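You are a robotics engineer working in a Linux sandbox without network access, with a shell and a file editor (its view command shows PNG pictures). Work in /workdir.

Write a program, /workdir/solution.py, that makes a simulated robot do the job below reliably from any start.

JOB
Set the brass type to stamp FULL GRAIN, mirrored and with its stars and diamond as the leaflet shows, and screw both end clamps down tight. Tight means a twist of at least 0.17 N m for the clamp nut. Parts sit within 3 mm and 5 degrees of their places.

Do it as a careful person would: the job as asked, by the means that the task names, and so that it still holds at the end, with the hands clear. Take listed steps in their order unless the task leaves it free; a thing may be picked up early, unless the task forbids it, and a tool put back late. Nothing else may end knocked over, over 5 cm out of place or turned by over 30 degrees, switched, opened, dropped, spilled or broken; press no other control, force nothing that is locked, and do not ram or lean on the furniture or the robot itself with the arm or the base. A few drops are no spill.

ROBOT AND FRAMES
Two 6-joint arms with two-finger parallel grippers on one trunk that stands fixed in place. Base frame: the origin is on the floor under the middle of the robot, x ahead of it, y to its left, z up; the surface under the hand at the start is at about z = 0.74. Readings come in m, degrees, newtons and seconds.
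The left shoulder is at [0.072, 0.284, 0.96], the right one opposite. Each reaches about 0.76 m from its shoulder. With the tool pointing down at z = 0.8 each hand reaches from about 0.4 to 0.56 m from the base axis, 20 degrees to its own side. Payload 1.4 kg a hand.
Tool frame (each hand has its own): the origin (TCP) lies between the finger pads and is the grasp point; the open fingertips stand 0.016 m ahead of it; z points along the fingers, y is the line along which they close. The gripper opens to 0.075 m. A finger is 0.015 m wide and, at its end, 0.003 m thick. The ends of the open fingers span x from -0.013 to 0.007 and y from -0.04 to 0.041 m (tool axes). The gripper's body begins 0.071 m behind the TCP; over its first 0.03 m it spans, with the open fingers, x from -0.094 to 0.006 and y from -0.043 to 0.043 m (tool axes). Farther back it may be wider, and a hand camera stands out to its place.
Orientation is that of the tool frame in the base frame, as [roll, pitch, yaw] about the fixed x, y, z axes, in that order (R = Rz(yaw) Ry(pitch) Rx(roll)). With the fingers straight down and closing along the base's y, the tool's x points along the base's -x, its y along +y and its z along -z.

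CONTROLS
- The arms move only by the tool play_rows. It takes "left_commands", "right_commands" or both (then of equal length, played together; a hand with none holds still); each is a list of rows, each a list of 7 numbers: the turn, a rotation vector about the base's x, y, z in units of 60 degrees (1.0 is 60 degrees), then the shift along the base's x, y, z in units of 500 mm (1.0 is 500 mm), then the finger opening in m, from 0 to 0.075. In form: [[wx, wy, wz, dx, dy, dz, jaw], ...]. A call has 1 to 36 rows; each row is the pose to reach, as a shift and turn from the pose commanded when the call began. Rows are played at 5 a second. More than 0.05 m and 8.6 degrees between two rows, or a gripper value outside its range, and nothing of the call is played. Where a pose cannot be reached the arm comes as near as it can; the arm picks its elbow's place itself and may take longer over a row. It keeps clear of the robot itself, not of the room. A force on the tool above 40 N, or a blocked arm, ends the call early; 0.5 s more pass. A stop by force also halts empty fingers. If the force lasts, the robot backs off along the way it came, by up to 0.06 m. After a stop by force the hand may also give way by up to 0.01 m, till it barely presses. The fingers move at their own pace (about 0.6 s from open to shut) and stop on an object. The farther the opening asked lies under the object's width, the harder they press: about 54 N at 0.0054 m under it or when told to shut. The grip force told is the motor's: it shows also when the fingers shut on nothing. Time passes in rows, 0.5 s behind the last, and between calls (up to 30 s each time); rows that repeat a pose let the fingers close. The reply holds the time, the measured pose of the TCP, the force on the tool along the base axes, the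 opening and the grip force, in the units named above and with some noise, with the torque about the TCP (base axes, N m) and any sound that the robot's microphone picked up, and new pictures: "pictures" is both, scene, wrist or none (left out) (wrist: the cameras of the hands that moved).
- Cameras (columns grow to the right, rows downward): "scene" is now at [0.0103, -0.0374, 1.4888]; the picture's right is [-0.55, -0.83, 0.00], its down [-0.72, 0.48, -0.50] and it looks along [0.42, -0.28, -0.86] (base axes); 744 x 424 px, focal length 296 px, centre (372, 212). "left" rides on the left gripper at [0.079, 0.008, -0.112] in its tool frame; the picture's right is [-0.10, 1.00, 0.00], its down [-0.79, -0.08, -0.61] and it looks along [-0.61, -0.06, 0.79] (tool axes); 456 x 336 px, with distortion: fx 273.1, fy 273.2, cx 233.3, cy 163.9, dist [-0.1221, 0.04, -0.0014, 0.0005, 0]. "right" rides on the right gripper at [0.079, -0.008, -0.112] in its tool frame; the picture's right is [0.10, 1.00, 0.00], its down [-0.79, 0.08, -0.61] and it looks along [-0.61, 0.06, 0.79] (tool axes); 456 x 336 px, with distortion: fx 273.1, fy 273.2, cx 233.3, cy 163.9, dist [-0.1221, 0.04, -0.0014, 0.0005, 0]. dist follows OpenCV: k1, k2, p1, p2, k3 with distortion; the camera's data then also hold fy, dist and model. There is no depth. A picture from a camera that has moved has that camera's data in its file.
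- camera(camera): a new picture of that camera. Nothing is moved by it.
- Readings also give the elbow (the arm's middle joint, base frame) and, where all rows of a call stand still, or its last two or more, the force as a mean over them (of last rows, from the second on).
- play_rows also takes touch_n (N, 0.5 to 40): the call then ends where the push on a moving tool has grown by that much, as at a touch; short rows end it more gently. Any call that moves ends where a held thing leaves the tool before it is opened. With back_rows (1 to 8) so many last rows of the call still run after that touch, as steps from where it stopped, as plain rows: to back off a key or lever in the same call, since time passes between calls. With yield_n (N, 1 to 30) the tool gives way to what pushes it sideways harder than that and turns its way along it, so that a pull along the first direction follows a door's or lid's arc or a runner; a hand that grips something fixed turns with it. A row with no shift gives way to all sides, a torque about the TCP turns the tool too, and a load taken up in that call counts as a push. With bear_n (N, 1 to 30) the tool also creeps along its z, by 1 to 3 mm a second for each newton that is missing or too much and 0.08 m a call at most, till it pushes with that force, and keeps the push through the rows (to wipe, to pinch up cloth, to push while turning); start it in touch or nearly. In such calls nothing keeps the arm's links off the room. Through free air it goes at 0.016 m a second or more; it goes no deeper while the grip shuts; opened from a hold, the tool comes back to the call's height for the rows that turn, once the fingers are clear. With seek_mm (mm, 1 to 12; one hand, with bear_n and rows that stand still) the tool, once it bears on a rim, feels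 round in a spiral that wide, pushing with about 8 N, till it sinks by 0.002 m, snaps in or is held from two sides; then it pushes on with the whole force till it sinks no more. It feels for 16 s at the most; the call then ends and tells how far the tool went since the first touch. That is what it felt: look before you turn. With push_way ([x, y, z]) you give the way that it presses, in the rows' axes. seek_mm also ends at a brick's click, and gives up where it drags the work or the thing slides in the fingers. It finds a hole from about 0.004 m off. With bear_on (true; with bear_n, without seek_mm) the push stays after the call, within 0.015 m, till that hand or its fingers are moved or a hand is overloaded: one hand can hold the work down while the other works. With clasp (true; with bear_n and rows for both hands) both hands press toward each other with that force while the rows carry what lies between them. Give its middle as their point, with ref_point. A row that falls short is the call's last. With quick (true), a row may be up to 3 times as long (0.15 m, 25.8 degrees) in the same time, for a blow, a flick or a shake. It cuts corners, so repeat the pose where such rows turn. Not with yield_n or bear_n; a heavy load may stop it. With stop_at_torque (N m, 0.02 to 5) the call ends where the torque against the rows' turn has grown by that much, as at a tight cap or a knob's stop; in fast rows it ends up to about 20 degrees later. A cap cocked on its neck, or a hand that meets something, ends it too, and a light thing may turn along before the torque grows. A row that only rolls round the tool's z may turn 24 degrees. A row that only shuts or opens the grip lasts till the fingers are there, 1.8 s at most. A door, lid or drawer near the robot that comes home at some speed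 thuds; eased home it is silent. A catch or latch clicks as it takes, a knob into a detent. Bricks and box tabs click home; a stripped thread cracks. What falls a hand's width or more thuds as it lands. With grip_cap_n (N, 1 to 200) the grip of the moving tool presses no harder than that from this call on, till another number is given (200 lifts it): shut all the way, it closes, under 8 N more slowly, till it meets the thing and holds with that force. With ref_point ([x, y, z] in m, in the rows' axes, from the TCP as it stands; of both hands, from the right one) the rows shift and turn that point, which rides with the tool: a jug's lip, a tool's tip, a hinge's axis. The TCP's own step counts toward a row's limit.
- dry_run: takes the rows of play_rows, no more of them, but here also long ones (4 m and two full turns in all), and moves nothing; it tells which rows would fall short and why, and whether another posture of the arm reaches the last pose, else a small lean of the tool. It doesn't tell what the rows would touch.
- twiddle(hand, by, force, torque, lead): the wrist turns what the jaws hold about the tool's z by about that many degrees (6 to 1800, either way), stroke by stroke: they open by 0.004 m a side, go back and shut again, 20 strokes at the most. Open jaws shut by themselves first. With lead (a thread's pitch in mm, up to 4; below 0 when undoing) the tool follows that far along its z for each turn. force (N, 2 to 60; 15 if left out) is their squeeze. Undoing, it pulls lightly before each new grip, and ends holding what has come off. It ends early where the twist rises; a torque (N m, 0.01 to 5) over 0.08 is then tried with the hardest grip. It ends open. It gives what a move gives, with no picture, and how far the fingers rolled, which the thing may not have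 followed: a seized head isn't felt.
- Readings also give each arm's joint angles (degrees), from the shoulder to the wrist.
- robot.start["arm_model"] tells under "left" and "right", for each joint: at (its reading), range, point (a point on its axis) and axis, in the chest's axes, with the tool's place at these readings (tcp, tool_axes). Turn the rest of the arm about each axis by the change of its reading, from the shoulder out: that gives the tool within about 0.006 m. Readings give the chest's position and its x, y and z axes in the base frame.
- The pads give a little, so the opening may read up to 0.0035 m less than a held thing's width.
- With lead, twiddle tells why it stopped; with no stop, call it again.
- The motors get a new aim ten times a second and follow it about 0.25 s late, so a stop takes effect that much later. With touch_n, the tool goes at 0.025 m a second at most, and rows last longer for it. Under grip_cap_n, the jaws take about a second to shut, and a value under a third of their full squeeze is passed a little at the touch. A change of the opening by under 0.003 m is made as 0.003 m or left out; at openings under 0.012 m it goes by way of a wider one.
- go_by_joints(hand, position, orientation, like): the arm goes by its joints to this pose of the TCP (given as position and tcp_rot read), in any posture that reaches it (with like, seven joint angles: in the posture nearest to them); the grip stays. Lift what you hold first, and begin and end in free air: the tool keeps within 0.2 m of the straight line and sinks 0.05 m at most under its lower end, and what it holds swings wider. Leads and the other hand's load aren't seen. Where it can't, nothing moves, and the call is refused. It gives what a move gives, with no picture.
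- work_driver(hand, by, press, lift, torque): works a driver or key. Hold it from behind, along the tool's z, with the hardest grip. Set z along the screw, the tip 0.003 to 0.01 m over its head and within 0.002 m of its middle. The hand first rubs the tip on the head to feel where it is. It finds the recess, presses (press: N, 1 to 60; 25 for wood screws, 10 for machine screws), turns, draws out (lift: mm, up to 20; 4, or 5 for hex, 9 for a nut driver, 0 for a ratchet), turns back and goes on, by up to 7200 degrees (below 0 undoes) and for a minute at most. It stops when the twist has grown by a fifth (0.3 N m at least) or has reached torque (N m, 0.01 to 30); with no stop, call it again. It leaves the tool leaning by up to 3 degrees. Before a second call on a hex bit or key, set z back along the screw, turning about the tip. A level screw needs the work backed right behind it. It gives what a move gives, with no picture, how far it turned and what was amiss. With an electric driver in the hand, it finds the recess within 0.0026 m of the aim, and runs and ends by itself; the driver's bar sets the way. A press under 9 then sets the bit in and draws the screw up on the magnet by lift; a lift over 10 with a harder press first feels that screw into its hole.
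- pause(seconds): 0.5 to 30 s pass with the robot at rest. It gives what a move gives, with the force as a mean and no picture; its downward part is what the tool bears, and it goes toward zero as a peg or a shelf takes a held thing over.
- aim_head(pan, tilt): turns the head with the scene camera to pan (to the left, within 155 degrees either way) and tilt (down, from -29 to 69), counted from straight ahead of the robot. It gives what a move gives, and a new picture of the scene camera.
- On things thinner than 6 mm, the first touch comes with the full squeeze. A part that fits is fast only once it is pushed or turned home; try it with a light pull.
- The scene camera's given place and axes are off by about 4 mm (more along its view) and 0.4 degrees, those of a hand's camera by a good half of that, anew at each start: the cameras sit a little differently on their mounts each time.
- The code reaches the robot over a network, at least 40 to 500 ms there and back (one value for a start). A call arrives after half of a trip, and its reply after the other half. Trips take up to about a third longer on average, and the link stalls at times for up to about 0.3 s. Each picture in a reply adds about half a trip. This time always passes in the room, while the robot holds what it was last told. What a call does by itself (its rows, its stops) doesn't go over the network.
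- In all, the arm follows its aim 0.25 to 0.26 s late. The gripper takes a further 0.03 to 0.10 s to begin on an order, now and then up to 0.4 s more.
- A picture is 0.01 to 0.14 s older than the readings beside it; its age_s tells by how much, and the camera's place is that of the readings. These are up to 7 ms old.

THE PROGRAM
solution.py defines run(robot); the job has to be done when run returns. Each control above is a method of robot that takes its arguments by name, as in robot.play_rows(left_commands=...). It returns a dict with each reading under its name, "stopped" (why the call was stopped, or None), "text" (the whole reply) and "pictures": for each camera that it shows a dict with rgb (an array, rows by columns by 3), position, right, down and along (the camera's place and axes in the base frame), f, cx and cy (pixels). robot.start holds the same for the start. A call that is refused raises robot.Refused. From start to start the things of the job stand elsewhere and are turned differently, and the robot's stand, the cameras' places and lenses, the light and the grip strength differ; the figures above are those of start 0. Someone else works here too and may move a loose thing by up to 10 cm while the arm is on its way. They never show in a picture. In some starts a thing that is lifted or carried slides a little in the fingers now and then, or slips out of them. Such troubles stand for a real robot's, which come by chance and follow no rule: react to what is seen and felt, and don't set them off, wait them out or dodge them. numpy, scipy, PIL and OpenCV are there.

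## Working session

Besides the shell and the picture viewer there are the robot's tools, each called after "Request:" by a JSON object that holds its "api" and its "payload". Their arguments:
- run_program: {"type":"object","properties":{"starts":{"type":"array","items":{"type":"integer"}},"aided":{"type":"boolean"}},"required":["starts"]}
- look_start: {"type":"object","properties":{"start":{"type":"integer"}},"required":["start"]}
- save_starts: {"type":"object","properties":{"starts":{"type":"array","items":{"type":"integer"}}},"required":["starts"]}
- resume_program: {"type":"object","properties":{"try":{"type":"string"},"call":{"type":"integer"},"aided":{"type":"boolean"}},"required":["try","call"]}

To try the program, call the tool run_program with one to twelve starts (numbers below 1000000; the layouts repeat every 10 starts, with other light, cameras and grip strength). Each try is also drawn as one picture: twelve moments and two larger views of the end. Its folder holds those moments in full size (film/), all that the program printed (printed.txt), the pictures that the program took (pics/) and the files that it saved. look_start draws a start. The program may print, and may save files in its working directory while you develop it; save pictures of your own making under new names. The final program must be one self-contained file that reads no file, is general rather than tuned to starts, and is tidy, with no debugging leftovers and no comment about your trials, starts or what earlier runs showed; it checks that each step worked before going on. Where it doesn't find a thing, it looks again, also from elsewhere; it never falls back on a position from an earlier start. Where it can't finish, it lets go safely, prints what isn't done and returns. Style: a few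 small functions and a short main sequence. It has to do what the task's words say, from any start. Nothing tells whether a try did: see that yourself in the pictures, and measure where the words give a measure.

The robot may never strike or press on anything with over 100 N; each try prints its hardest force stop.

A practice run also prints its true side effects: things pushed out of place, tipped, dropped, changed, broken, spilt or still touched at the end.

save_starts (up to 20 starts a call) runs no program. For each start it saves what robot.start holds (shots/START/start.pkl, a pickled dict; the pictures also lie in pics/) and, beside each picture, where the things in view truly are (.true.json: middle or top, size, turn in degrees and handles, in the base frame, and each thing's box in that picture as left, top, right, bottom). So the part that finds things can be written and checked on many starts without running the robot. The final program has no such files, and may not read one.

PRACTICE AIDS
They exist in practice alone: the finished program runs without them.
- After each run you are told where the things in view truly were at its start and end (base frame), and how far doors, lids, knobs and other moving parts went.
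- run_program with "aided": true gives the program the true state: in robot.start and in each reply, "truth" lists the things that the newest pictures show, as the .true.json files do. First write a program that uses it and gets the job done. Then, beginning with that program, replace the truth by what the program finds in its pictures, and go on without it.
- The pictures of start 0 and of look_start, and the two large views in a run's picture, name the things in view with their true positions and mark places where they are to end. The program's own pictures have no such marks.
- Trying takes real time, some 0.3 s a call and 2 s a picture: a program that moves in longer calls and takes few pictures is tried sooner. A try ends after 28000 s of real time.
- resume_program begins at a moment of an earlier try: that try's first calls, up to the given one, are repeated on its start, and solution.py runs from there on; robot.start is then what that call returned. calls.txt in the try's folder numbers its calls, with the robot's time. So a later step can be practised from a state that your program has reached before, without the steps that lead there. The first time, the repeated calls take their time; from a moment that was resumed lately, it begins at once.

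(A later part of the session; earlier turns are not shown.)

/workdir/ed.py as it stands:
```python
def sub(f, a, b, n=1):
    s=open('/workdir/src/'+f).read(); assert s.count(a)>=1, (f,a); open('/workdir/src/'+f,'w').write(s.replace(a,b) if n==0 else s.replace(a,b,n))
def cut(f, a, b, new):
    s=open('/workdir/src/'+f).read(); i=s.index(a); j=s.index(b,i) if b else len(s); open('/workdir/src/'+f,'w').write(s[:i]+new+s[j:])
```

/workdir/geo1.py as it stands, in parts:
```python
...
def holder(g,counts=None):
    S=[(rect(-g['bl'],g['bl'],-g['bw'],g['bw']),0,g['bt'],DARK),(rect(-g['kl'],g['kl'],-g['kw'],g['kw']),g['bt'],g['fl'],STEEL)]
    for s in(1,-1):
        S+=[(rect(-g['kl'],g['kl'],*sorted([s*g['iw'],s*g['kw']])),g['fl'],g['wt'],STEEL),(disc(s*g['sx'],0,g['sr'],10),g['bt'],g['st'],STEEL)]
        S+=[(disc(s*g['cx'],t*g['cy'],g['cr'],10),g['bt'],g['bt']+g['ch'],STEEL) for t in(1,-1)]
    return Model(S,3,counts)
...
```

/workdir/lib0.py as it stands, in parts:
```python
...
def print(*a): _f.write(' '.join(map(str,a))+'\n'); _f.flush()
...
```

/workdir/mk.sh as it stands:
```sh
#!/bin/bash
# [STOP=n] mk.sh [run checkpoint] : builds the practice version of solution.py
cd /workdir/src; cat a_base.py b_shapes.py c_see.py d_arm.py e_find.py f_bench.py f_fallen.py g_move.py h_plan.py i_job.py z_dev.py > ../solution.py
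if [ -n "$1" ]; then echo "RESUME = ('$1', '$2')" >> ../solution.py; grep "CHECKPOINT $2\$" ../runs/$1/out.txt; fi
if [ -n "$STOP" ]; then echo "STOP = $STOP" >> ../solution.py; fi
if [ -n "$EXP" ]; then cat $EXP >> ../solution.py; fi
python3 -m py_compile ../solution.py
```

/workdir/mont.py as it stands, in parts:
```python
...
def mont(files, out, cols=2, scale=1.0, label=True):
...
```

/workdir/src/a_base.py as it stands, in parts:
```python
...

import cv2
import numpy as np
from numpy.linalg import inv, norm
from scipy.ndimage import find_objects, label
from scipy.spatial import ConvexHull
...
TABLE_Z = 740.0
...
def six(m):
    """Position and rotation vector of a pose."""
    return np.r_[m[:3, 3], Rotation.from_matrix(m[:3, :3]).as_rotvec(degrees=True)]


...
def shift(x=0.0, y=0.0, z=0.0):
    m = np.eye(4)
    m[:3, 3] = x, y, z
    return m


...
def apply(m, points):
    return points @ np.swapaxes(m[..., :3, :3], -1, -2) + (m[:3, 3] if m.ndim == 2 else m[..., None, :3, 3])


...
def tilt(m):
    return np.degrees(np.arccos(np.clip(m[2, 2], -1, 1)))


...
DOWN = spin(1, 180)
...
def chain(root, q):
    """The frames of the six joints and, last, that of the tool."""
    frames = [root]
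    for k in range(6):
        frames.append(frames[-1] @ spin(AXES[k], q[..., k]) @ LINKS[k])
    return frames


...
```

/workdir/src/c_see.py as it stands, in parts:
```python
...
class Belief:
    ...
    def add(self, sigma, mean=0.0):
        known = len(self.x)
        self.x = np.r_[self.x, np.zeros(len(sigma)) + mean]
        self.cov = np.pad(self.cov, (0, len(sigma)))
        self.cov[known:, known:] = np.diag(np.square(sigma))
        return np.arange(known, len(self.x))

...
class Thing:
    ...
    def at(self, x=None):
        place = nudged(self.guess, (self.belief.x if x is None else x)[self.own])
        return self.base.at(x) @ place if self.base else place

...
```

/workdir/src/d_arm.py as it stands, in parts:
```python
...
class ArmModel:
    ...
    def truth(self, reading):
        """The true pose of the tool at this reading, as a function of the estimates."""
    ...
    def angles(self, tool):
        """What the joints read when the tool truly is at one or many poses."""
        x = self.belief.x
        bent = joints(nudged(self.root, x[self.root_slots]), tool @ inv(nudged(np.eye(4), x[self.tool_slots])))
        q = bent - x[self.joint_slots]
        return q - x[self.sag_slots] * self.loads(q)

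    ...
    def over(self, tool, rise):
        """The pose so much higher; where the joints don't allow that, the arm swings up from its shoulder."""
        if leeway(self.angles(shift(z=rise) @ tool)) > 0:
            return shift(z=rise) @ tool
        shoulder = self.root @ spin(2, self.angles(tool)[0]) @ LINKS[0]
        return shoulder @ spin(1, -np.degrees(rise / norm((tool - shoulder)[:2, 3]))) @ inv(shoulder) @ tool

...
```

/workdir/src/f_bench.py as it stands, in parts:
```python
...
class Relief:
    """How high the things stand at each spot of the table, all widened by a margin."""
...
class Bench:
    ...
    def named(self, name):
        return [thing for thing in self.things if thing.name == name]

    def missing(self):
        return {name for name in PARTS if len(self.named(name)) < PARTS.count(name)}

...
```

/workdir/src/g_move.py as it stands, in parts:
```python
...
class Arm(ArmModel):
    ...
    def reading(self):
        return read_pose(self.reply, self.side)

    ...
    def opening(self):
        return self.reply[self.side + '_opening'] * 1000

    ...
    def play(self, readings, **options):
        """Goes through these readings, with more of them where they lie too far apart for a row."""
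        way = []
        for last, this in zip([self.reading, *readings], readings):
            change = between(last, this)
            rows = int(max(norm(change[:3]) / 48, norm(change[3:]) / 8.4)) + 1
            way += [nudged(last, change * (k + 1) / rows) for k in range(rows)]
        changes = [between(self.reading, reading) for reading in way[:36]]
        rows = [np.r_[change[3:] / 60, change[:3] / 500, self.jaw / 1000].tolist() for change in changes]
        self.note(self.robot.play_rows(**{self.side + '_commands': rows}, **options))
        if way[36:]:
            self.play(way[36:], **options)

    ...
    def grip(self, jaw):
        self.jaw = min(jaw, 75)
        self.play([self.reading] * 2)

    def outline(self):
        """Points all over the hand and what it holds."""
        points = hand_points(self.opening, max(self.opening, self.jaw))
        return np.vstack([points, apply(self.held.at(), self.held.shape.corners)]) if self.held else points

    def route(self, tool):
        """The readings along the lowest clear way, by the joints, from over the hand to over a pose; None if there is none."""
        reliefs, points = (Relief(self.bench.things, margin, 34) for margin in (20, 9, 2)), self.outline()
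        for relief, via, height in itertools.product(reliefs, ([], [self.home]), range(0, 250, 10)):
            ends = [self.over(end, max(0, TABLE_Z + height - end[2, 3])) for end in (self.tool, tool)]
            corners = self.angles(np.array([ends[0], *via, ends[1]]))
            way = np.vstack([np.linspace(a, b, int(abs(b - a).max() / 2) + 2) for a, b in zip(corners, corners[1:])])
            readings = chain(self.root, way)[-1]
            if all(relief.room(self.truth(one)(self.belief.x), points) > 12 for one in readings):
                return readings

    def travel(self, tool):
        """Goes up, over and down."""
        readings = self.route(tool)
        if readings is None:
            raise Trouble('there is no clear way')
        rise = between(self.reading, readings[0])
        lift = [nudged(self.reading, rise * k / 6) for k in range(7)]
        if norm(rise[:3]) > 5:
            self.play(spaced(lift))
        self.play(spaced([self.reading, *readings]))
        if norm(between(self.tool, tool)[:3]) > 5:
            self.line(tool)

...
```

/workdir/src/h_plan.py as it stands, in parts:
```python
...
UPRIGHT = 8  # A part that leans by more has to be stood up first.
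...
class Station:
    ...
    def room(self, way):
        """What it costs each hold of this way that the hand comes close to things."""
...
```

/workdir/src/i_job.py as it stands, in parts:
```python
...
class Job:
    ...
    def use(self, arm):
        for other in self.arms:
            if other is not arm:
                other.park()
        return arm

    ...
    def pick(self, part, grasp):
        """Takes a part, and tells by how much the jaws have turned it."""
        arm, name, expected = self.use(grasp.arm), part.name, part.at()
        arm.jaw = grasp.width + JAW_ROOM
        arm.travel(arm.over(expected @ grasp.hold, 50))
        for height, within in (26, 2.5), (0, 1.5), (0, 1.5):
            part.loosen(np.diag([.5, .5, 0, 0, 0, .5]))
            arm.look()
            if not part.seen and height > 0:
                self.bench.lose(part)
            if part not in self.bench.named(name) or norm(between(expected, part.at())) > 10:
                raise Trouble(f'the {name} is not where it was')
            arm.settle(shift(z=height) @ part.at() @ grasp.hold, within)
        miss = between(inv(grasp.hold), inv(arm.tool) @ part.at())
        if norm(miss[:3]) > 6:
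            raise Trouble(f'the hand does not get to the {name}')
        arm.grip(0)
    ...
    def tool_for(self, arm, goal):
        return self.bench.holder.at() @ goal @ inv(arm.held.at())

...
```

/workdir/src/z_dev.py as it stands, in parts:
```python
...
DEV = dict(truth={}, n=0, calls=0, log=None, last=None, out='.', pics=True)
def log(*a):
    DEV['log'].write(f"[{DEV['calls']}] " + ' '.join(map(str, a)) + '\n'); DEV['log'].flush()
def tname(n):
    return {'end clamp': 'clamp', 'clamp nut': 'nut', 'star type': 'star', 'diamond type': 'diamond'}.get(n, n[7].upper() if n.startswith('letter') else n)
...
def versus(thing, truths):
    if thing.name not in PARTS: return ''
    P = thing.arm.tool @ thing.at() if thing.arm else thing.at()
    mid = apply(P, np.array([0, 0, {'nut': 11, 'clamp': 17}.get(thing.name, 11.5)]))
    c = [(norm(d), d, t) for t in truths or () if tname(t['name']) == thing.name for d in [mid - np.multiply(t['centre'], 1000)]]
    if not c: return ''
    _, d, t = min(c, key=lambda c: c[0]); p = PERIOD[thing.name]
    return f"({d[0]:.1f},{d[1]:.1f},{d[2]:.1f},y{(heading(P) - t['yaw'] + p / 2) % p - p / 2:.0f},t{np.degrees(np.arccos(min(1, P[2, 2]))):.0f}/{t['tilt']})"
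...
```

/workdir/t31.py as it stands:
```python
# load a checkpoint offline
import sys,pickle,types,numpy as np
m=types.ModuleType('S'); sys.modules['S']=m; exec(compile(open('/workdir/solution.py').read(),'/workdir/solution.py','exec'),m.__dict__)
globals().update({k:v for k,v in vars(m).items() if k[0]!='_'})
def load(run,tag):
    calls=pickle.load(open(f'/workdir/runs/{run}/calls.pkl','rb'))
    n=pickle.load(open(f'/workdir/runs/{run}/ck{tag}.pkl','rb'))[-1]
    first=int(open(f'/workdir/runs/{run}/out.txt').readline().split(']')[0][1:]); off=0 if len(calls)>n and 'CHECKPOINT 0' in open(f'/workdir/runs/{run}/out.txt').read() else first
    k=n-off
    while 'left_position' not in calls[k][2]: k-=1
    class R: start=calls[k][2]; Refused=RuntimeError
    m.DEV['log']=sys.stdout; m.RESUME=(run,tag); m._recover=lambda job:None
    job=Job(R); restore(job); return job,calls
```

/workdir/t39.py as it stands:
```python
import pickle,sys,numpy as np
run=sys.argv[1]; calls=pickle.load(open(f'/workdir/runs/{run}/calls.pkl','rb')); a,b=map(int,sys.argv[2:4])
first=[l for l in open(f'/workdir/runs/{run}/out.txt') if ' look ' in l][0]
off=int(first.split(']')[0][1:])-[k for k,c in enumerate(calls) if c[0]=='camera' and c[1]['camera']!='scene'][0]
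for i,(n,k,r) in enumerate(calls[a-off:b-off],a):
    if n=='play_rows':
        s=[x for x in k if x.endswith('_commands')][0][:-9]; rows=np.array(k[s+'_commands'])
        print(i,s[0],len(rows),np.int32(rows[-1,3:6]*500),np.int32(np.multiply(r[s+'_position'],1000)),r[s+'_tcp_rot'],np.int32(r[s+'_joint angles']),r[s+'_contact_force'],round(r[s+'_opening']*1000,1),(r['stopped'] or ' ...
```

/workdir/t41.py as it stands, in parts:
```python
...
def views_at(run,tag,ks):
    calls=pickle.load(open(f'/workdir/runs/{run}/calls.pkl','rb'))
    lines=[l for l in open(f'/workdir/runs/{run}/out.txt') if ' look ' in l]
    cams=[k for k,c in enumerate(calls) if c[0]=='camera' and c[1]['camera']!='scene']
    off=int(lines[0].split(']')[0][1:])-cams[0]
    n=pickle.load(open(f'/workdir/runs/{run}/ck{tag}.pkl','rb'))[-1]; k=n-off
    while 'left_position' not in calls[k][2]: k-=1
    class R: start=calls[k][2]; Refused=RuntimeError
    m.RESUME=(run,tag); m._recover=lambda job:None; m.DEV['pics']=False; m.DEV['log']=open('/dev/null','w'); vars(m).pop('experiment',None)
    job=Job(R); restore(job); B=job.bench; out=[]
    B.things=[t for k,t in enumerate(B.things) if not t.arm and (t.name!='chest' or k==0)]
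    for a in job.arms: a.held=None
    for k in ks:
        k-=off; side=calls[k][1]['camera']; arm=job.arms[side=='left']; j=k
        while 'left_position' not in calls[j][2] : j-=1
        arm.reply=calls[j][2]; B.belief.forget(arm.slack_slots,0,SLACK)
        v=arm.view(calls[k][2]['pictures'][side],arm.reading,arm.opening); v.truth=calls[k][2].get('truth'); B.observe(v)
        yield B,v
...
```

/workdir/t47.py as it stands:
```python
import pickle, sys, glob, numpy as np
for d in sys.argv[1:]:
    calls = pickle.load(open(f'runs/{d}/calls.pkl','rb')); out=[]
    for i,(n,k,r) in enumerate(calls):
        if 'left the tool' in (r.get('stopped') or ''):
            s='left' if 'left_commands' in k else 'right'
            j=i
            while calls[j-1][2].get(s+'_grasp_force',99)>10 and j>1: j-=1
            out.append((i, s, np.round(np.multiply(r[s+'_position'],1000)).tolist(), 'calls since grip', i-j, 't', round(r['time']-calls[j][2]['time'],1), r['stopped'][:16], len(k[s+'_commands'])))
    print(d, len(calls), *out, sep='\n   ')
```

```bash
cd /workdir && sed -i "s/, 't', round(r\['time'\]-calls\[j\]\[2\]\['time'\],1)//" t47.py; for r in $(cd runs; ls -d 03[0-9]_* 04[0-57]_*); do python3 t47.py $r 2>/dev/null | tr '\n' ' ' | grep "(" | sed 's/calls since grip//g; s/stopped in//g' | cut -c1-400; done; echo; for r in $(cd runs; ls -d 03[0-9]_* 04[0-57]_*); do echo -n "$r:$(grep -c 'in hand' runs/$r/out.txt 2>/dev/null)/$(grep -c 'left the tool' runs/$r/out.txt 2>/dev/null) "; done
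```

```text
031_start0    1667    (112, 'right', [322.0, -274.0, 831.0], '', 5, ' row 8', 18) 
031_start1    455    (451, 'right', [320.0, 9.0, 824.0], '', 4, ' row 1', 1) 
037_start3    297    (273, 'left', [537.0, 140.0, 782.0], '', 1, ' row 1', 29) 
038_start26    1004    (482, 'right', [318.0, -342.0, 952.0], '', 5, ' row 2', 33)    (960, 'left', [480.0, 134.0, 785.0], '', 1, ' row 1', 30) 
040_start33    815    (555, 'left', [481.0, 355.0, 813.0], '', 4, ' row 1', 1) 
040_start34    769    (139, 'right', [300.0, -216.0, 826.0], '', 0, ' row 1', 2) 
042_start34    207    (34, 'right', [284.0, -126.0, 918.0], '', 4, ' row 6', 6) 
045_start127    908    (301, 'left', [334.0, -77.0, 792.0], '', 2, ' row 3', 3) 
045_start128    1228    (86, 'right', [390.0, -10.0, 797.0], '', 1, ' row 1', 1)    (331, 'left', [362.0, -15.0, 827.0], '', 0, ' row 1', 24)    (482, 'right', [562.0, 10.0, 788.0], '', 1, ' row 1', 2) 
047_start134    243    (91, 'right', [173.0, -770.0, 932.0], '', 4, ' row 6', 6) 
047_start136    721    (120, 'right', [626.0, -244.0, 843.0], '', 4, ' row 2', 2)    (495, 'left', [335.0, 26.0, 860.0], '', 3, ' row 2', 2)    (542, 'left', [470.0, 102.0, 849.0], '', 5, ' row 7', 7) 

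030_start5:5/0 031_start0:2/1 031_start1:10/1 031_start2:13/0 032_start0:1/0 033_start0:4/0 034_start2:24/0 034_start3:23/0 035_start2:0/0 036_start2:0/0 037_start3:4/1 038_start24:0/0 038_start25:17/0 038_start26:26/2 038_start28:7/0 040_start33:20/1 040_start34:21/1 040_start35:26/0 040_start38:23/0 041_start34:2/0 042_start34:9/1 043_start34:4/0 044_start34:16/0 045_start120:23/0 045_start121:25/0 045_start122:23/0 045_start127:24/1 045_start128:35/3 045_start129:23/0 047_start133:25/0 047_start134:2/1 047_start135:24/0 047_start136:21/3 
```

```bash
cd /workdir && cat > t49.py <<'E'
import pickle, sys, numpy as np
import matplotlib; matplotlib.use('Agg')
import matplotlib.pyplot as plt
fig,ax=plt.subplots(2,len(sys.argv[1:])//2,figsize=(16,11))
for d,a in zip(sys.argv[1:],ax.flat):
    calls = pickle.load(open(f'runs/{d}/calls.pkl','rb')); last=calls[0][2]; tops=[]; cur=0; P=[]
    for i,(n,k,r) in enumerate(calls):
        if n=='play_rows':
            s='left' if 'left_commands' in k else 'right'
            if last[s+'_grasp_force']>10 and last[s+'_opening']>.002:
                p=np.array(k[s+'_commands'])[:,3:6]*500+np.multiply(last[s+'_position'],1000); cur=max(cur,p[:,2].max()-740); P+=list(p)
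            elif cur: tops.append(int(cur)); cur=0
        if 'left_position' in r: last=r
    print(d,[t for t in tops if t>55]); P=np.array(P)
    a.scatter(-P[:,1],P[:,0],c=P[:,2]-740,vmin=40,vmax=220,cmap='jet',s=14); a.set_aspect(1); a.set_title(d)
plt.tight_layout(); plt.savefig('v/a.png',dpi=80)
E
python3 t49.py 045_start120 045_start127 045_start128 047_start133 047_start135 047_start136
```

```text
Traceback (most recent call last):
  File "/workdir/t49.py", line 2, in <module>
    import matplotlib; matplotlib.use('Agg')
    ^^^^^^^^^^^^^^^^^
ModuleNotFoundError: No module named 'matplotlib'
```

```bash
cd /workdir && python3 - <<'E'
s=open('t49.py').read()
s=s.replace("import matplotlib; matplotlib.use('Agg')\nimport matplotlib.pyplot as plt\nfig,ax=plt.subplots(2,len(sys.argv[1:])//2,figsize=(16,11))\n","import cv2\nfrom mont import mont\nims=[]\n").replace("for d,a in zip(sys.argv[1:],ax.flat):","for d in sys.argv[1:]:")
s=s[:s.index("    a.scatter")]+"""    im=np.full((350,600,3),255,np.uint8); C=cv2.applyColorMap(np.uint8(np.clip((P[:,2]-780)/180,0,1)*255)[None],cv2.COLORMAP_JET)[0]
    for p,c in zip(P,C): cv2.circle(im,(int(230-p[1]/2),int(400-p[0]/2)),2,c.tolist(),-1)
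    cv2.rectangle(im,(20,319),(440,350),(0,0,0)); cv2.putText(im,d,(4,16),0,.5,(0,0,0)); ims.append(im)
mont(ims,'v/a.png',2)
"""
open('t49.py','w').write(s)
E
python3 t49.py 045_start120 045_start127 045_start128 047_start133 047_start135 047_start136
```

```text
045_start120 [104, 81, 104, 85, 106, 103, 105, 112, 104, 105, 106, 77, 106, 103, 106, 105, 86, 111, 98, 120, 98, 99, 102]
045_start127 [96, 99, 70, 102, 101, 101, 93, 100, 98, 103, 100, 103, 70, 102, 100, 101, 102, 127, 132, 109, 99, 100, 100, 99]
045_start128 [107, 73, 168, 103, 96, 105, 85, 104, 143, 84, 72, 118, 108, 109, 98, 97, 110, 72, 107, 108, 109, 75, 108, 109, 111, 106, 83, 121, 111, 113, 102, 107, 102]
047_start133 [113, 105, 109, 107, 101, 105, 111, 69, 101, 139, 102, 106, 102, 102, 124, 103, 132, 99, 98, 99, 122, 79, 111, 99, 79]
047_start135 [199, 105, 94, 104, 71, 106, 109, 73, 110, 109, 109, 116, 102, 104, 74, 105, 113, 94, 100, 111, 112, 118, 94, 101]
047_start136 [103, 86, 108, 95, 98, 174, 106, 108, 86, 111, 104, 105, 143, 103, 112, 208, 106, 110, 119, 101, 105]
```

View /workdir/v/a.png

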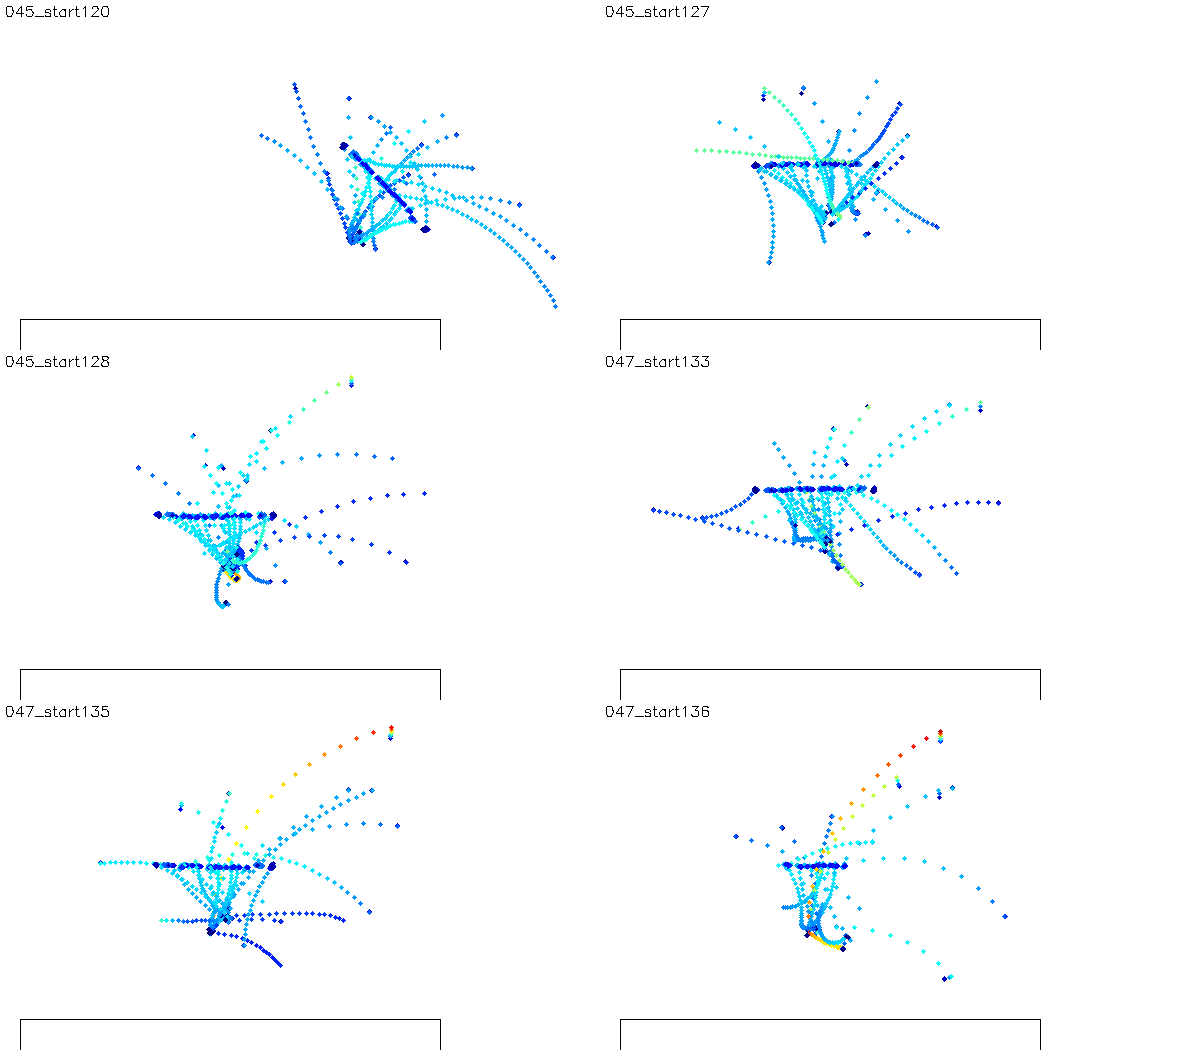

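```bash
cd /workdir && python3 - <<'E'
from ed import *
cut('g_move.py', "        reliefs, points = (Relief(self.bench.things, margin, 34)", "    def travel(self, tool):", '''        reliefs, points = [Relief(self.bench.things, margin, 34) for margin in (2, 9, 20)], self.outline()
        for widest, via, height in itertools.product((2, 1, 0), ([], [self.home]), range(0, 250, 10)):
            ends = np.array([self.over(end, max(0, TABLE_Z + height - end[2, 3])) for end in (self.tool, tool)])
            corners = self.angles(np.array([ends[0], *via, ends[1]]))
            way = np.vstack([np.linspace(a, b, int(abs(b - a).max() / 2) + 2) for a, b in zip(corners, corners[1:])])
            readings = chain(self.root, way)[-1]
            # The berth that things are given widens on the way out, and narrows on the way in.
            berths = np.minimum(abs(way[:, None] - way[[0, -1]]).max(2).min(1) // 6, widest).astype(int)
            if all(reliefs[k].room(self.truth(one)(self.belief.x), points) > 12 for k, one in zip(berths, readings)):
                return readings

''')
sub('i_job.py', "if not part.seen and height > 0:", "if not part.seen and height > 0 and tilt(expected) < UPRIGHT:")
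E
./mk.sh; cat > t50.py <<'E'
from t31 import *
import time
def test(run,tag,k,side):
    job,calls=load(run,tag); B=job.bench; arm=job.arms[side=='left']
    while 'left_position' not in calls[k][2]: k-=1
    arm.reply=calls[k][2]; arm.jaw=0
    tool=shift(*(B.holder.at()@shift(25,-100,60))[:3,3])@DOWN
    t=time.time(); r=arm.route(tool); print(run,k,(arm.reading[:3,3]).round(),(r[:,2,3]-740).round(), round(time.time()-t,1))
test('047_start134','t74',89,'right')
test('047_start136','9',426,'right')
E
python3 t50.py; grep -n -A8 "CHECKPOINT 0" runs/047_start135/out.txt | cut -c1-150
```

```text
047_start134 89 [ 171. -772.  796.] [111. 110. 108. 107. 106. 105. 104. 103. 102. 101. 100.  99.  98.  98.  97.  96.  96.  95.  95.  94.  94.  93.  93.  93.  93.  92.  92.  92.  92.  92.  92.  93.  93.  93.  94.  94.  94.  95.  95.
  96.  97.  97.  98.  99. 100.] 0.1
047_start136 426 [ 716. -222.  800.] [146. 144. 141. 139. 137. 135. 133. 132. 130. 129. 127. 126. 125. 124. 123. 123. 122. 122. 122. 121. 121. 121. 122. 122. 122. 123. 123. 124. 124. 125. 126. 127. 128. 129. 130. 131. 132.] 0.1
7:[16] CHECKPOINT 0
8-[18] look right 2.8s +L(0.4,0.2,-0.5,y-0,t0/0) +F(0.8,0.8,-0.5,y-1,t0/0)
9-[20] look right 1.7s board? +star(0.6,-0.0,-0.5,y0,t0/0) +star(0.1,0.5,-0.5,y-1,t0/0)
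10-[23] look right 1.2s +N(-1.0,0.2,-0.5,y0,t0/0) +I(-1.3,0.7,-0.5,y0,t0/0)
11-[25] look right 3.7s holder +U(-2.5,-0.3,-0.5,y0,t0/0) +L(-1.8,0.3,-0.5,y1,t0/0) +A(-2.0,0.5,-0.5,y-0,t0/0) +nut(-2.4,-0.0,-0.0,y6,t0/0)
12-[27] look right 3.1s holder +diamond(-1.9,0.1,-0.5,y-1,t0/0)
13-[29] look right 2.9s holder +G(-1.9,0.2,-0.5,y-0,t0/0)
14-[33] look left 4.6s holder +R(-1.0,0.4,-0.5,y0,t0/0) +clamp(-1.4,1.0,-0.0,y1,t0/0)
15-[35] look left 2.0s holder +clamp(-2.7,1.4,-0.0,y-1,t0/0)
```

```bash
cd /workdir && cat > src/x_drop2.py <<'E'
# practice only: lets parts go over the holder, to exercise the recovery
_hover, DROPPED = Job.hover, set()
WHICH = range(3, 16)
def hover(self, arm, goal):
    key = len(self.placed)
    if key not in DROPPED and key in WHICH:
        DROPPED.add(key)
        rng = np.random.default_rng(int(abs(self.robot.start['pictures']['scene']['rgb'][::50, ::50].astype(int).sum())) + key)
        d = rng.uniform(-25, 25), rng.uniform(-35, 10), rng.uniform(10, 25)
        arm.travel(self.tool_for(arm, shift(*d) @ goal))
        log('DROP', arm.held.name, six(inv(self.bench.holder.at()) @ arm.tool @ arm.held.at())[:3])
        arm.grip(arm.opening + 7)
        arm.grip(0)
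    _hover(self, arm, goal)
Job.hover = hover
_search = Job.search
def search(self):
    lost = self.bench.missing()
    try: _search(self)
    finally:
        if lost and self.placed:
            back = inv(self.bench.holder.at())
            for name in lost:
                log('FOUND', name, [(apply(back @ t.at(), t.shape.middle).round().tolist(), versus(t, DEV['last'])) for t in self.bench.named(name) if not t.base],
                    'TRUE', [(apply(back, np.multiply(t['centre'], 1000)).round().tolist(), t['tilt']) for t in DEV['last'] if tname(t['name']) == name])
Job.search = search
def tighten(self, nut): pass
Job.tighten = tighten
E
EXP=x_drop2.py ./mk.sh
```

```text
(no output)
```

Request:
{"api": "run_program", "payload": {"starts": [135,122,129], "aided": true}}

```text
start 135: the program ran to its end; ended at 826 s after 357 calls; force stops 0; side effects: none; picture: runs/048_start135/film.png
truly, at the start (base frame, m): letter f type middle [0.618, -0.285, 0.752], turned -20.0 degrees; letter u type middle [0.27, -0.109, 0.752], turned 11.0 degrees; letter l type middle [0.354, -0.109, 0.752], turned 88.0 degrees; letter l type middle [0.544, -0.336, 0.752], turned -155.0 degrees; diamond type middle [0.389, -0.007, 0.752], turned 54.0 degrees; letter g type middle [0.547, 0.012, 0.752], turned -124.0 degrees; letter r type middle [0.619, 0.003, 0.752], turned 175.0 degrees; letter a type middle [0.4, -0.073, 0.752], turned -89.0 degrees; letter i type middle [0.364, -0.229, 0.752], turned 123.0 degrees; letter n type middle [0.374, -0.281, 0.752], turned 146.0 degrees; star type middle [0.623, -0.237, 0.752], turned 78.0 degrees; end clamp middle [0.463, 0.262, 0.757], turned 162.0 degrees; end clamp middle [0.591, 0.08, 0.757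], turned -66.0 degrees; clamp nut middle [0.393, 0.079, 0.751], turned -24.0 degrees; clamp nut middle [0.318, -0.032, 0.751], turned 54.0 degrees; letter o type middle [0.438, -0.184, 0.761], turned -90.0 degrees
truly, at the end (base frame, m): star type middle [0.47, -0.041, 0.786], turned 90.0 degrees; letter f type middle [0.47, -0.028, 0.786], turned -90.0 degrees; letter u type middle [0.47, -0.015, 0.786], turned -90.0 degrees; letter l type middle [0.47, -0.001, 0.786], turned -90.0 degrees; letter l type middle [0.442, -0.021, 0.764], turned -90.0 degrees; diamond type middle [0.389, -0.007, 0.752], turned 54.0 degrees; letter g type middle [0.547, 0.012, 0.752], turned -124.0 degrees; letter r type middle [0.619, 0.003, 0.752], turned 175.0 degrees; letter a type middle [0.4, -0.073, 0.752], turned -89.0 degrees; letter i type middle [0.364, -0.229, 0.752], turned 123.0 degrees; letter n type middle [0.374, -0.281, 0.752], turned 146.0 degrees; star type middle [0.623, -0.237, 0.752], turned 78.0 degrees; end clamp middle [0.463, 0.262, 0.757], turned 162.0 degrees; end clamp middle [0.591, 0.08, 0.757], turned -66.0 degrees; clamp nut middle [0.393, 0.079, 0.751], turned -24.0 degrees; clamp nut middle [0.318, -0.032, 0.751], turned 54.0 degrees
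Not set in the holder: L, diamond, G, R, A, I, N, star, clamp, clamp, nut, nut; the L is not where it was.

start 122: the program ran to its end; ended at 4507 s after 1916 calls; force stops 0; side effects: none; picture: runs/048_start122/film.png
truly, at the start (base frame, m): star type middle [0.617, 0.07, 0.752], turned -69.0 degrees; letter f type middle [0.567, 0.049, 0.752], turned -22.0 degrees; letter u type middle [0.634, -0.067, 0.752], turned 11.0 degrees; letter l type middle [0.534, -0.048, 0.752], turned 121.0 degrees; letter l type middle [0.639, -0.223, 0.752], turned 54.0 degrees; diamond type middle [0.395, -0.156, 0.752], turned -178.0 degrees; letter g type middle [0.561, -0.107, 0.752], turned -55.0 degrees; letter r type middle [0.385, -0.069, 0.752], turned 10.0 degrees; letter a type middle [0.615, -0.304, 0.752], turned -70.0 degrees; letter i type middle [0.366, -0.326, 0.752], turned 149.0 degrees; letter n type middle [0.253, -0.238, 0.752], turned 97.0 degrees; star type middle [0.364, -0.234, 0.752], turned -142.0 degrees; end clamp middle [0.461, 0.164, 0.757], turned -34.0 degrees; end clamp middle [0.538, 0.127, 0.757], turned -68.0 degrees; clamp nut middle [0.394, 0.274, 0.751], turned -112.0 degrees; clamp nut middle [0.33, 0.05, 0.751], turned -140.0 degrees
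truly, at the end (base frame, m): star type middle [0.47, 0.052, 0.786], turned -89.0 degrees; letter f type middle [0.47, -0.079, 0.786], turned -89.0 degrees; letter u type middle [0.47, -0.066, 0.786], turned -89.0 degrees; letter l type middle [0.47, -0.039, 0.786], turned -89.0 degrees; letter l type middle [0.47, -0.052, 0.786], turned -89.0 degrees; diamond type middle [0.47, -0.028, 0.786], turned -89.0 degrees; letter g type middle [0.47, -0.016, 0.786], turned -89.0 degrees; letter r type middle [0.47, -0.001, 0.786], turned -89.0 degrees; letter a type middle [0.47, 0.015, 0.786], turned -89.0 degrees; letter i type middle [0.47, 0.027, 0.786], turned 91.0 degrees; letter n type middle [0.47, 0.038, 0.786], turned -89.0 degrees; star type middle [0.47, -0.092, 0.786], turned -89.0 degrees; end clamp middle [0.469, -0.125, 0.769], turned -90.0 degrees; end clamp middle [0.47, 0.085, 0.769], turned 89.0 degrees; clamp nut middle [0.394, 0.274, 0.751], turned -112.0 degrees; clamp nut middle [0.491, -0.165, 0.755], turned -127.0 degrees
Not set in the holder: nut, nut; nut not found.

start 129: the program ran to its end; ended at 893 s after 417 calls; force stops 2, the hardest at 40 N; side effects: none; picture: runs/048_start129/film.png
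truly, at the start (base frame, m): star type middle [0.613, -0.129, 0.752], turned 134.0 degrees; letter f type middle [0.381, -0.212, 0.752], turned -94.0 degrees; letter l type middle [0.354, -0.114, 0.752], turned -10.0 degrees; letter l type middle [0.538, -0.357, 0.752], turned -114.0 degrees; diamond type middle [0.621, 0.113, 0.752], turned 149.0 degrees; letter g type middle [0.572, 0.042, 0.752], turned -166.0 degrees; letter r type middle [0.636, -0.18, 0.752], turned -79.0 degrees; letter a type middle [0.333, -0.014, 0.752], turned -124.0 degrees; letter i type middle [0.49, -0.348, 0.752], turned 121.0 degrees; letter n type middle [0.546, -0.057, 0.752], turned 66.0 degrees; star type middle [0.616, -0.318, 0.752], turned -19.0 degrees; end clamp middle [0.427, 0.336, 0.757], turned -90.0 degrees; end clamp middle [0.505, 0.272, 0.757], turned -61.0 degrees; clamp nut middle [0.596, 0.179, 0.751], turned -20.0 degrees; clamp nut middle [0.398, 0.14, 0.751], turned -130.0 degrees; letter o type middle [0.438, -0.184, 0.761], turned -90.0 degrees
truly, at the end (base frame, m): star type middle [0.613, -0.129, 0.752], turned 134.0 degrees; letter f type middle [0.47, -0.029, 0.786], turned -91.0 degrees; letter u type middle [0.47, -0.015, 0.786], turned -90.0 degrees; letter l type middle [0.472, 0.06, 0.784], turned -2.0 degrees; letter l type middle [0.47, -0.001, 0.786], turned -90.0 degrees; diamond type middle [0.621, 0.113, 0.752], turned 149.0 degrees; letter g type middle [0.572, 0.042, 0.752], turned -166.0 degrees; letter r type middle [0.636, -0.18, 0.752], turned -79.0 degrees; letter a type middle [0.333, -0.014, 0.752], turned -124.0 degrees; letter i type middle [0.49, -0.348, 0.752], turned 121.0 degrees; letter n type middle [0.546, -0.057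, 0.752], turned 66.0 degrees; star type middle [0.47, -0.042, 0.786], turned 89.0 degrees; end clamp middle [0.427, 0.336, 0.757], turned -90.0 degrees; end clamp middle [0.569, 0.324, 0.757], turned -81.0 degrees; clamp nut middle [0.596, 0.179, 0.751], turned -20.0 degrees; clamp nut middle [0.398, 0.14, 0.751], turned -130.0 degrees
Not set in the holder: L, diamond, G, R, A, I, N, star, clamp, clamp, nut, nut; L not found.
```

```bash
cd /workdir && for s in 135 129; do echo == $s; grep -E "DROP|FOUND|FALLEN|TROUBLE|HOPELESS|STOPPED" runs/048_start$s/out.txt | grep -v "slipped" | sed 's/; the commanded.*//' | cut -c1-190 | head -24; done; echo == 122;  grep -E "DROP|FOUND|TROUBLE|HOPELESS|STOPPED" runs/048_start122/out.txt | grep -v "slipped"| cut -c1-170 | head -64
```

```text
== 135
[199] DROP L [ 50.45 -27.86  75.04]
[257] TROUBLE the L is not where it was
[262] FOUND L [([51.0, -28.0, 10.0], '(-0.8,0.1,-12.5,y0,t0/0)')] TRUE [([31.0, 1.0, 45.0], 0), ([51.0, -27.0, 23.0], 0)]
[266] TROUBLE the L is not where it was
[271] FOUND L [([51.0, -28.0, 10.0], '(-0.8,-0.0,-12.5,y-0,t0/0)')] TRUE [([31.0, 1.0, 45.0], 0), ([51.0, -27.0, 23.0], 0)]
[275] TROUBLE the L is not where it was
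[280] FOUND L [([51.0, -28.0, 10.0], '(-0.8,-0.1,-12.5,y0,t0/0)')] TRUE [([31.0, 1.0, 46.0], 0), ([51.0, -27.0, 24.0], 0)]
[284] TROUBLE the L is not where it was
[303] FOUND L [([52.0, -29.0, 10.0], '(-1.8,-1.0,-12.5,y-1,t0/0)')] TRUE [([31.0, 1.0, 46.0], 0), ([51.0, -27.0, 24.0], 0)]
[305] TROUBLE the L is not where it was
[310] FOUND L [([51.0, -28.0, 10.0], '(-0.9,-0.2,-12.5,y-0,t0/0)')] TRUE [([31.0, 1.0, 46.0], 0), ([51.0, -27.0, 24.0], 0)]
[314] TROUBLE the L is not where it was
[319] FOUND L [([51.0, -28.0, 10.0], '(-0.9,-0.1,-12.5,y-0,t0/0)')] TRUE [([31.0, 1.0, 46.0], 0), ([51.0, -27.0, 24.0], 0)]
[323] TROUBLE the L is not where it was
[342] FOUND L [([52.0, -29.0, 10.0], '(-2.0,-1.2,-12.5,y-1,t0/0)')] TRUE [([31.0, 1.0, 46.0], 0), ([51.0, -27.0, 24.0], 0)]
[344] TROUBLE the L is not where it was
[349] FOUND L [([51.0, -28.0, 10.0], '(-1.1,-0.3,-12.5,y-0,t0/0)')] TRUE [([31.0, 1.0, 46.0], 0), ([51.0, -27.0, 24.0], 0)]
[353] TROUBLE the L is not where it was
[353] HOPELESS the L is not where it was
== 129
[138]   STOPPED play_rows stopped in row 1 (right hand): the force on the tool passed its limit at 40 N (the readings are from after the stop)
[138] TROUBLE stopped in row 1 (right hand): the force on the tool passed its limit at 40 N (the readings are from after the stop)
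[140]   STOPPED play_rows stopped in row 4 (right hand): the force on the tool passed its limit at 40 N (the readings are from after the stop)
[140] TROUBLE stopped in row 4 (right hand): the force on the tool passed its limit at 40 N (the readings are from after the stop)
[191] DROP L [20.37 -6.97 83.75]
[412] FOUND L [] TRUE [([-33.0, 5.0, 44.0], 90), ([28.0, 4.0, 46.0], 0)]
[412] HOPELESS L not found
== 122
[70] TROUBLE the F is not where it was
[81] FOUND star [([-91.0, 148.0, 11.0], '(1.7,6.0,-0.5,y1,t0/0)')] TRUE [([-85.0, 146.0, 12.0], 0), ([74.0, -2.0, 46.0], 0)]
[189] DROP L [ 44.51 -18.38  87.95]
[208] FOUND L [([203.0, 169.0, 10.0], '(1.3,2.4,-0.5,y1,t0/0)'), ([27.0, -51.0, 6.0], '(1.0,4.0,-0.5,y139,t90/90)')] TRUE [([30.0, -52.0, 7.0], 90), ([206.0, 168.0, 12.0]
[245] FOUND L [([203.0, 169.0, 10.0], '(1.1,2.2,-0.5,y1,t0/0)'), ([-0.0, -100.0, 6.0], '(1.1,3.1,-0.5,y118,t90/90)')] TRUE [([3.0, -100.0, 7.0], 90), ([206.0, 168.0, 12.0
[326] DROP L [30.7  -6.26 79.18]
[343] FOUND L [([-10.0, -74.0, 6.0], '(0.8,3.0,-0.5,y-82,t90/90)')] TRUE [([-8.0, -74.0, 7.0], 90), ([35.0, -1.0, 46.0], 0)]
[375] FOUND L [([1.0, -102.0, 6.0], '(0.5,-64.0,-1.4,y-23,t132/90)')] TRUE [([-64.0, -103.0, 7.0], 90), ([35.0, -1.0, 46.0], 0)]
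[379] TROUBLE the L is not where it was
[394] FOUND L [([-68.0, -101.0, 6.0], '(0.7,4.5,-0.5,y-56,t90/90)')] TRUE [([-64.0, -103.0, 7.0], 90), ([35.0, -1.0, 46.0], 0)]
[454] DROP diamond [-21.41 -27.77  76.09]
[471] FOUND diamond [([-22.0, -150.0, 4.0], '(1.0,3.9,0.5,y2,t90/90)')] TRUE [([-17.0, -150.0, 4.0], 90)]
[503] FOUND diamond [([-0.0, -100.0, 4.0], '(1.2,3.3,0.5,y-1,t90/90)')] TRUE [([3.0, -102.0, 4.0], 90)]
[527] FOUND diamond [([2.0, -98.0, 11.0], '(0.5,3.1,-0.5,y1,t0/0)')] TRUE [([5.0, -98.0, 12.0], 0)]
[589] DROP G [-32.44   1.72  86.5 ]
[609] FOUND G [([32.0, -65.0, 7.0], '(0.8,3.4,-0.5,y169,t90/90)')] TRUE [([36.0, -66.0, 8.0], 90)]
[667] DROP R [-11.1  -32.5   80.88]
[683] FOUND R [([-11.0, -136.0, 10.0], '(-0.0,3.4,0.0,y-0,t90/90)')] TRUE [([-7.0, -136.0, 10.0], 90)]
[763] DROP A [-30.63 -18.4   79.49]
[779] FOUND A [([-33.0, -85.0, 10.0], '(1.2,3.3,0.0,y-1,t90/90)')] TRUE [([-30.0, -85.0, 10.0], 90)]
[811] FOUND A [([27.0, -101.0, 10.0], '(1.0,2.4,0.0,y-0,t90/90)')] TRUE [([29.0, -103.0, 10.0], 90)]
[824]   STOPPED play_rows stopped in row 7 (right hand): the held thing left the tool; the commanded pose is now the measured one
[839] FOUND A [([149.0, -107.0, 8.0], '(-0.4,2.5,0.0,y-59,t90/90)')] TRUE [([151.0, -107.0, 8.0], 90)]
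[923]   STOPPED play_rows stopped in row 1 (left hand): the held thing left the tool; the commanded pose is now the measured one
[937] FOUND I [([-17.0, -81.0, 4.0], '(0.6,3.4,0.0,y63,t90/90)')] TRUE [([-14.0, -82.0, 4.0], 90)]
[969] FOUND I [([25.0, -100.0, 4.0], '(0.4,2.9,0.0,y-0,t90/90)')] TRUE [([27.0, -101.0, 4.0], 90)]
[993] FOUND I [([24.0, -101.0, 11.0], '(1.1,2.7,-0.5,y0,t0/0)')] TRUE [([27.0, -102.0, 12.0], 0)]
[1051] DROP N [-64.46  -0.16  84.55]
[1069] FOUND N [([-97.0, 81.0, 7.0], '(1.9,2.8,0.0,y62,t90/90)')] TRUE [([-95.0, 78.0, 7.0], 90)]
[1131]   STOPPED play_rows stopped in row 1 (left hand): the held thing left the tool; the commanded pose is now the measured one
[1147] FOUND star [([-110.0, 186.0, 6.0], '(3.3,1.5,0.0,y51,t90/90)')] TRUE [([-108.0, 183.0, 6.0], 90), ([74.0, -1.0, 46.0], 0)]
[1181] FOUND star [([29.0, -97.0, 6.0], '(0.7,3.0,0.0,y-23,t90/90)')] TRUE [([33.0, -97.0, 6.0], 90), ([74.0, -1.0, 46.0], 0)]
[1202] FOUND star [([25.0, -100.0, 11.0], '(0.7,3.5,-0.5,y-0,t0/0)')] TRUE [([28.0, -101.0, 12.0], 0), ([74.0, -1.0, 46.0], 0)]
[1260] DROP clamp [126.19  -2.29  57.24]
[1297] FOUND clamp [([-185.0, -9.0, 17.0], '(2.6,3.6,-0.1,y-1,t0/0)'), ([132.0, -55.0, 4.0], '(0.9,2.6,-0.4,y-1,t149/147)')] TRUE [([-181.0, -12.0, 17.0], 0), ([135.0, -5
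[1381] DROP clamp [-104.88   11.08   54.23]
[1388] FOUND clamp [([-133.0, 54.0, 11.0], '(1.7,2.6,-0.0,y-1,t90/90)')] TRUE [([107.0, -1.0, 29.0], 0), ([-130.0, 53.0, 11.0], 90)]
[1428]   STOPPED play_rows stopped in row 3 (left hand): the held thing left the tool; the commanded pose is now the measured one
[1433] FOUND clamp [([29.0, -112.0, 17.0], '(0.1,3.7,-0.0,y-0,t0/0)')] TRUE [([107.0, -1.0, 29.0], 0), ([32.0, -112.0, 17.0], 0)]
[1472] DROP nut [121.66   2.78  57.84]
[1518] FOUND nut [([-297.0, -77.0, 11.0], '(2.7,5.5,-0.0,y7,t0/0)'), ([156.0, 18.0, 11.0], '(-2.4,-8.5,-4.0,y7,t180/112)')] TRUE [([-291.0, -79.0, 11.0], 0), ([147.0, 21.
[1521] TROUBLE the nut is not where it was
[1910] FOUND nut [([-296.0, -76.0, 11.0], '(2.9,4.6,-0.1,y7,t0/0)')] TRUE [([-291.0, -79.0, 11.0], 0), ([147.0, 21.0, 15.0], 112)]
[1910] HOPELESS nut not found
```

```bash
cd /workdir && awk -F'[][]' '$2>=126 && $2<=160' runs/048_start129/out.txt | cut -c1-170; python3 t39.py 048_start129 130 143
```

```text
[126] look right 0.4s 
[128] look right 0.3s 
[132] look right 0.3s 
[133] grip error [-0.68 -1.02  0.81  0.28 -0.11 -0.14] opening 18.9 20 0
[135] look right 0.3s L*(-7.5,-5.2,-0.1,y-0,t0/0)
[135] in hand True [ 0.08 -0.04 -0.03  0.22  0.03 -0.17]
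[138]   STOPPED play_rows stopped in row 1 (right hand): the force on the tool passed its limit at 40 N (the readings are from after the stop); the commanded pose is now 
[138] TROUBLE stopped in row 1 (right hand): the force on the tool passed its limit at 40 N (the readings are from after the stop); the commanded pose is now the measured
[138] CHECKPOINT t138
[140]   STOPPED play_rows stopped in row 4 (right hand): the force on the tool passed its limit at 40 N (the readings are from after the stop); the commanded pose is now 
[140] TROUBLE stopped in row 4 (right hand): the force on the tool passed its limit at 40 N (the readings are from after the stop); the commanded pose is now the measured
[140] CHECKPOINT t140
[143] look right 3.7s holder? L*(4.0,1.4,3.6,y-0,t6/6) diamond?(-1.9,-5.0,-0.6,y-0,t0/0) nut?(-1.8,-1.9,-0.0,y-5,t0/0) +I(-153.5,339.9,-0.5,y-74,t0/0)
[146] look right 0.5s holder L*(-4.6,-2.5,0.4,y0,t0/0) I?(-153.7,340.0,-0.5,y-74,t0/0)
[148] set down [ 0.88  0.73 -0.54 -0.06  0.1   0.04]
[151] look right 0.7s holder I?(-154.1,339.8,-0.5,y-74,t0/0)
[151] PLAN L right merit 0.79 width 20 tilt 8 8 [-3.51  0.   28.81] final
[154] look right 0.7s holder I?(-154.1,339.8,-0.5,y-74,t0/0)
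[157] look right 0.5s holder I?(-154.1,339.8,-0.5,y-74,t0/0)
[159] look right 0.5s holder I?(-154.1,339.7,-0.5,y-74,t0/0)
[160] grip error [ 0.16 -0.3   1.05 -0.03 -0.06 -0.1 ] opening 18.9 20 0
130 r 14 [0 0 0] [ 539 -355  771] [-176.4, 6.8, -117.9] [ -3  56   0  69  48  85 -65] [-3.6, -0.2, 0.1] 29.9  
131 r 14 [-1  0  0] [ 536 -354  770] [-177.1, 6.6, -117.8] [ -3  56   0  69  49  85 -65] [1.6, -0.1, -1.0] 29.9  
133 r 2 [0 0 0] [ 537 -354  771] [-176.9, 6.6, -117.8] [ -3  56   0  68  49  85 -65] [-3.5, 0.2, 0.0] 18.9  
134 r 3 [ 0  0 25] [ 535 -354  792] [-177.2, 6.5, -117.8] [ -3  54   0  67  53  85 -65] [-1.8, -0.3, -1.8] 18.9  
136 r 1 [ 0  0 28] [ 536 -353  820] [-177.2, 6.5, -117.7] [ -3  52   0  64  57  85 -65] [0.6, -1.2, -2.0] 18.9  
137 r 13 [-74 387  30] [472  41 847] [-175.1, 11.2, -94.1] [ 41  71   0  21  75  85 -43] [-17.0, -16.3, -6.4] 18.9  
138 r 1 [-3 -2  6] [468  38 833] [-176.4, 9.9, -94.4] [ 41  72   0  22  75  85 -43] [-0.2, -0.8, -2.3] 18.9 stopped in row 1 ( can't take that pose from this posture; short by 0.007 m and 3.0 degrees)
right joints allow a turn about the tool's z o
139 r 2 [0 0 0] [467  37 833] [-176.6, 9.6, -94.4] [ 41  72   0  22  75  85 -43] [-0.8, 0.1, -2.3] 18.9  
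140 r 4 [ 5  4 30] [469  39 846] [-175.6, 10.8, -94.2] [ 41  71   0  22  75  85 -43] [3.1, 2.7, -0.6] 18.9 stopped in row 4 ( 
141 r 2 [0 0 0] [469  39 846] [-175.7, 10.7, -94.3] [ 41  71   0  22  75  85 -43] [2.6, 1.2, -1.2] 18.9  
142 r 4 [ 4  3 30] [473  42 878] [-173.4, 13.1, -93.8] [ 41  67   0  22  75  85 -43] [2.7, 2.8, -1.0] 18.9  
```

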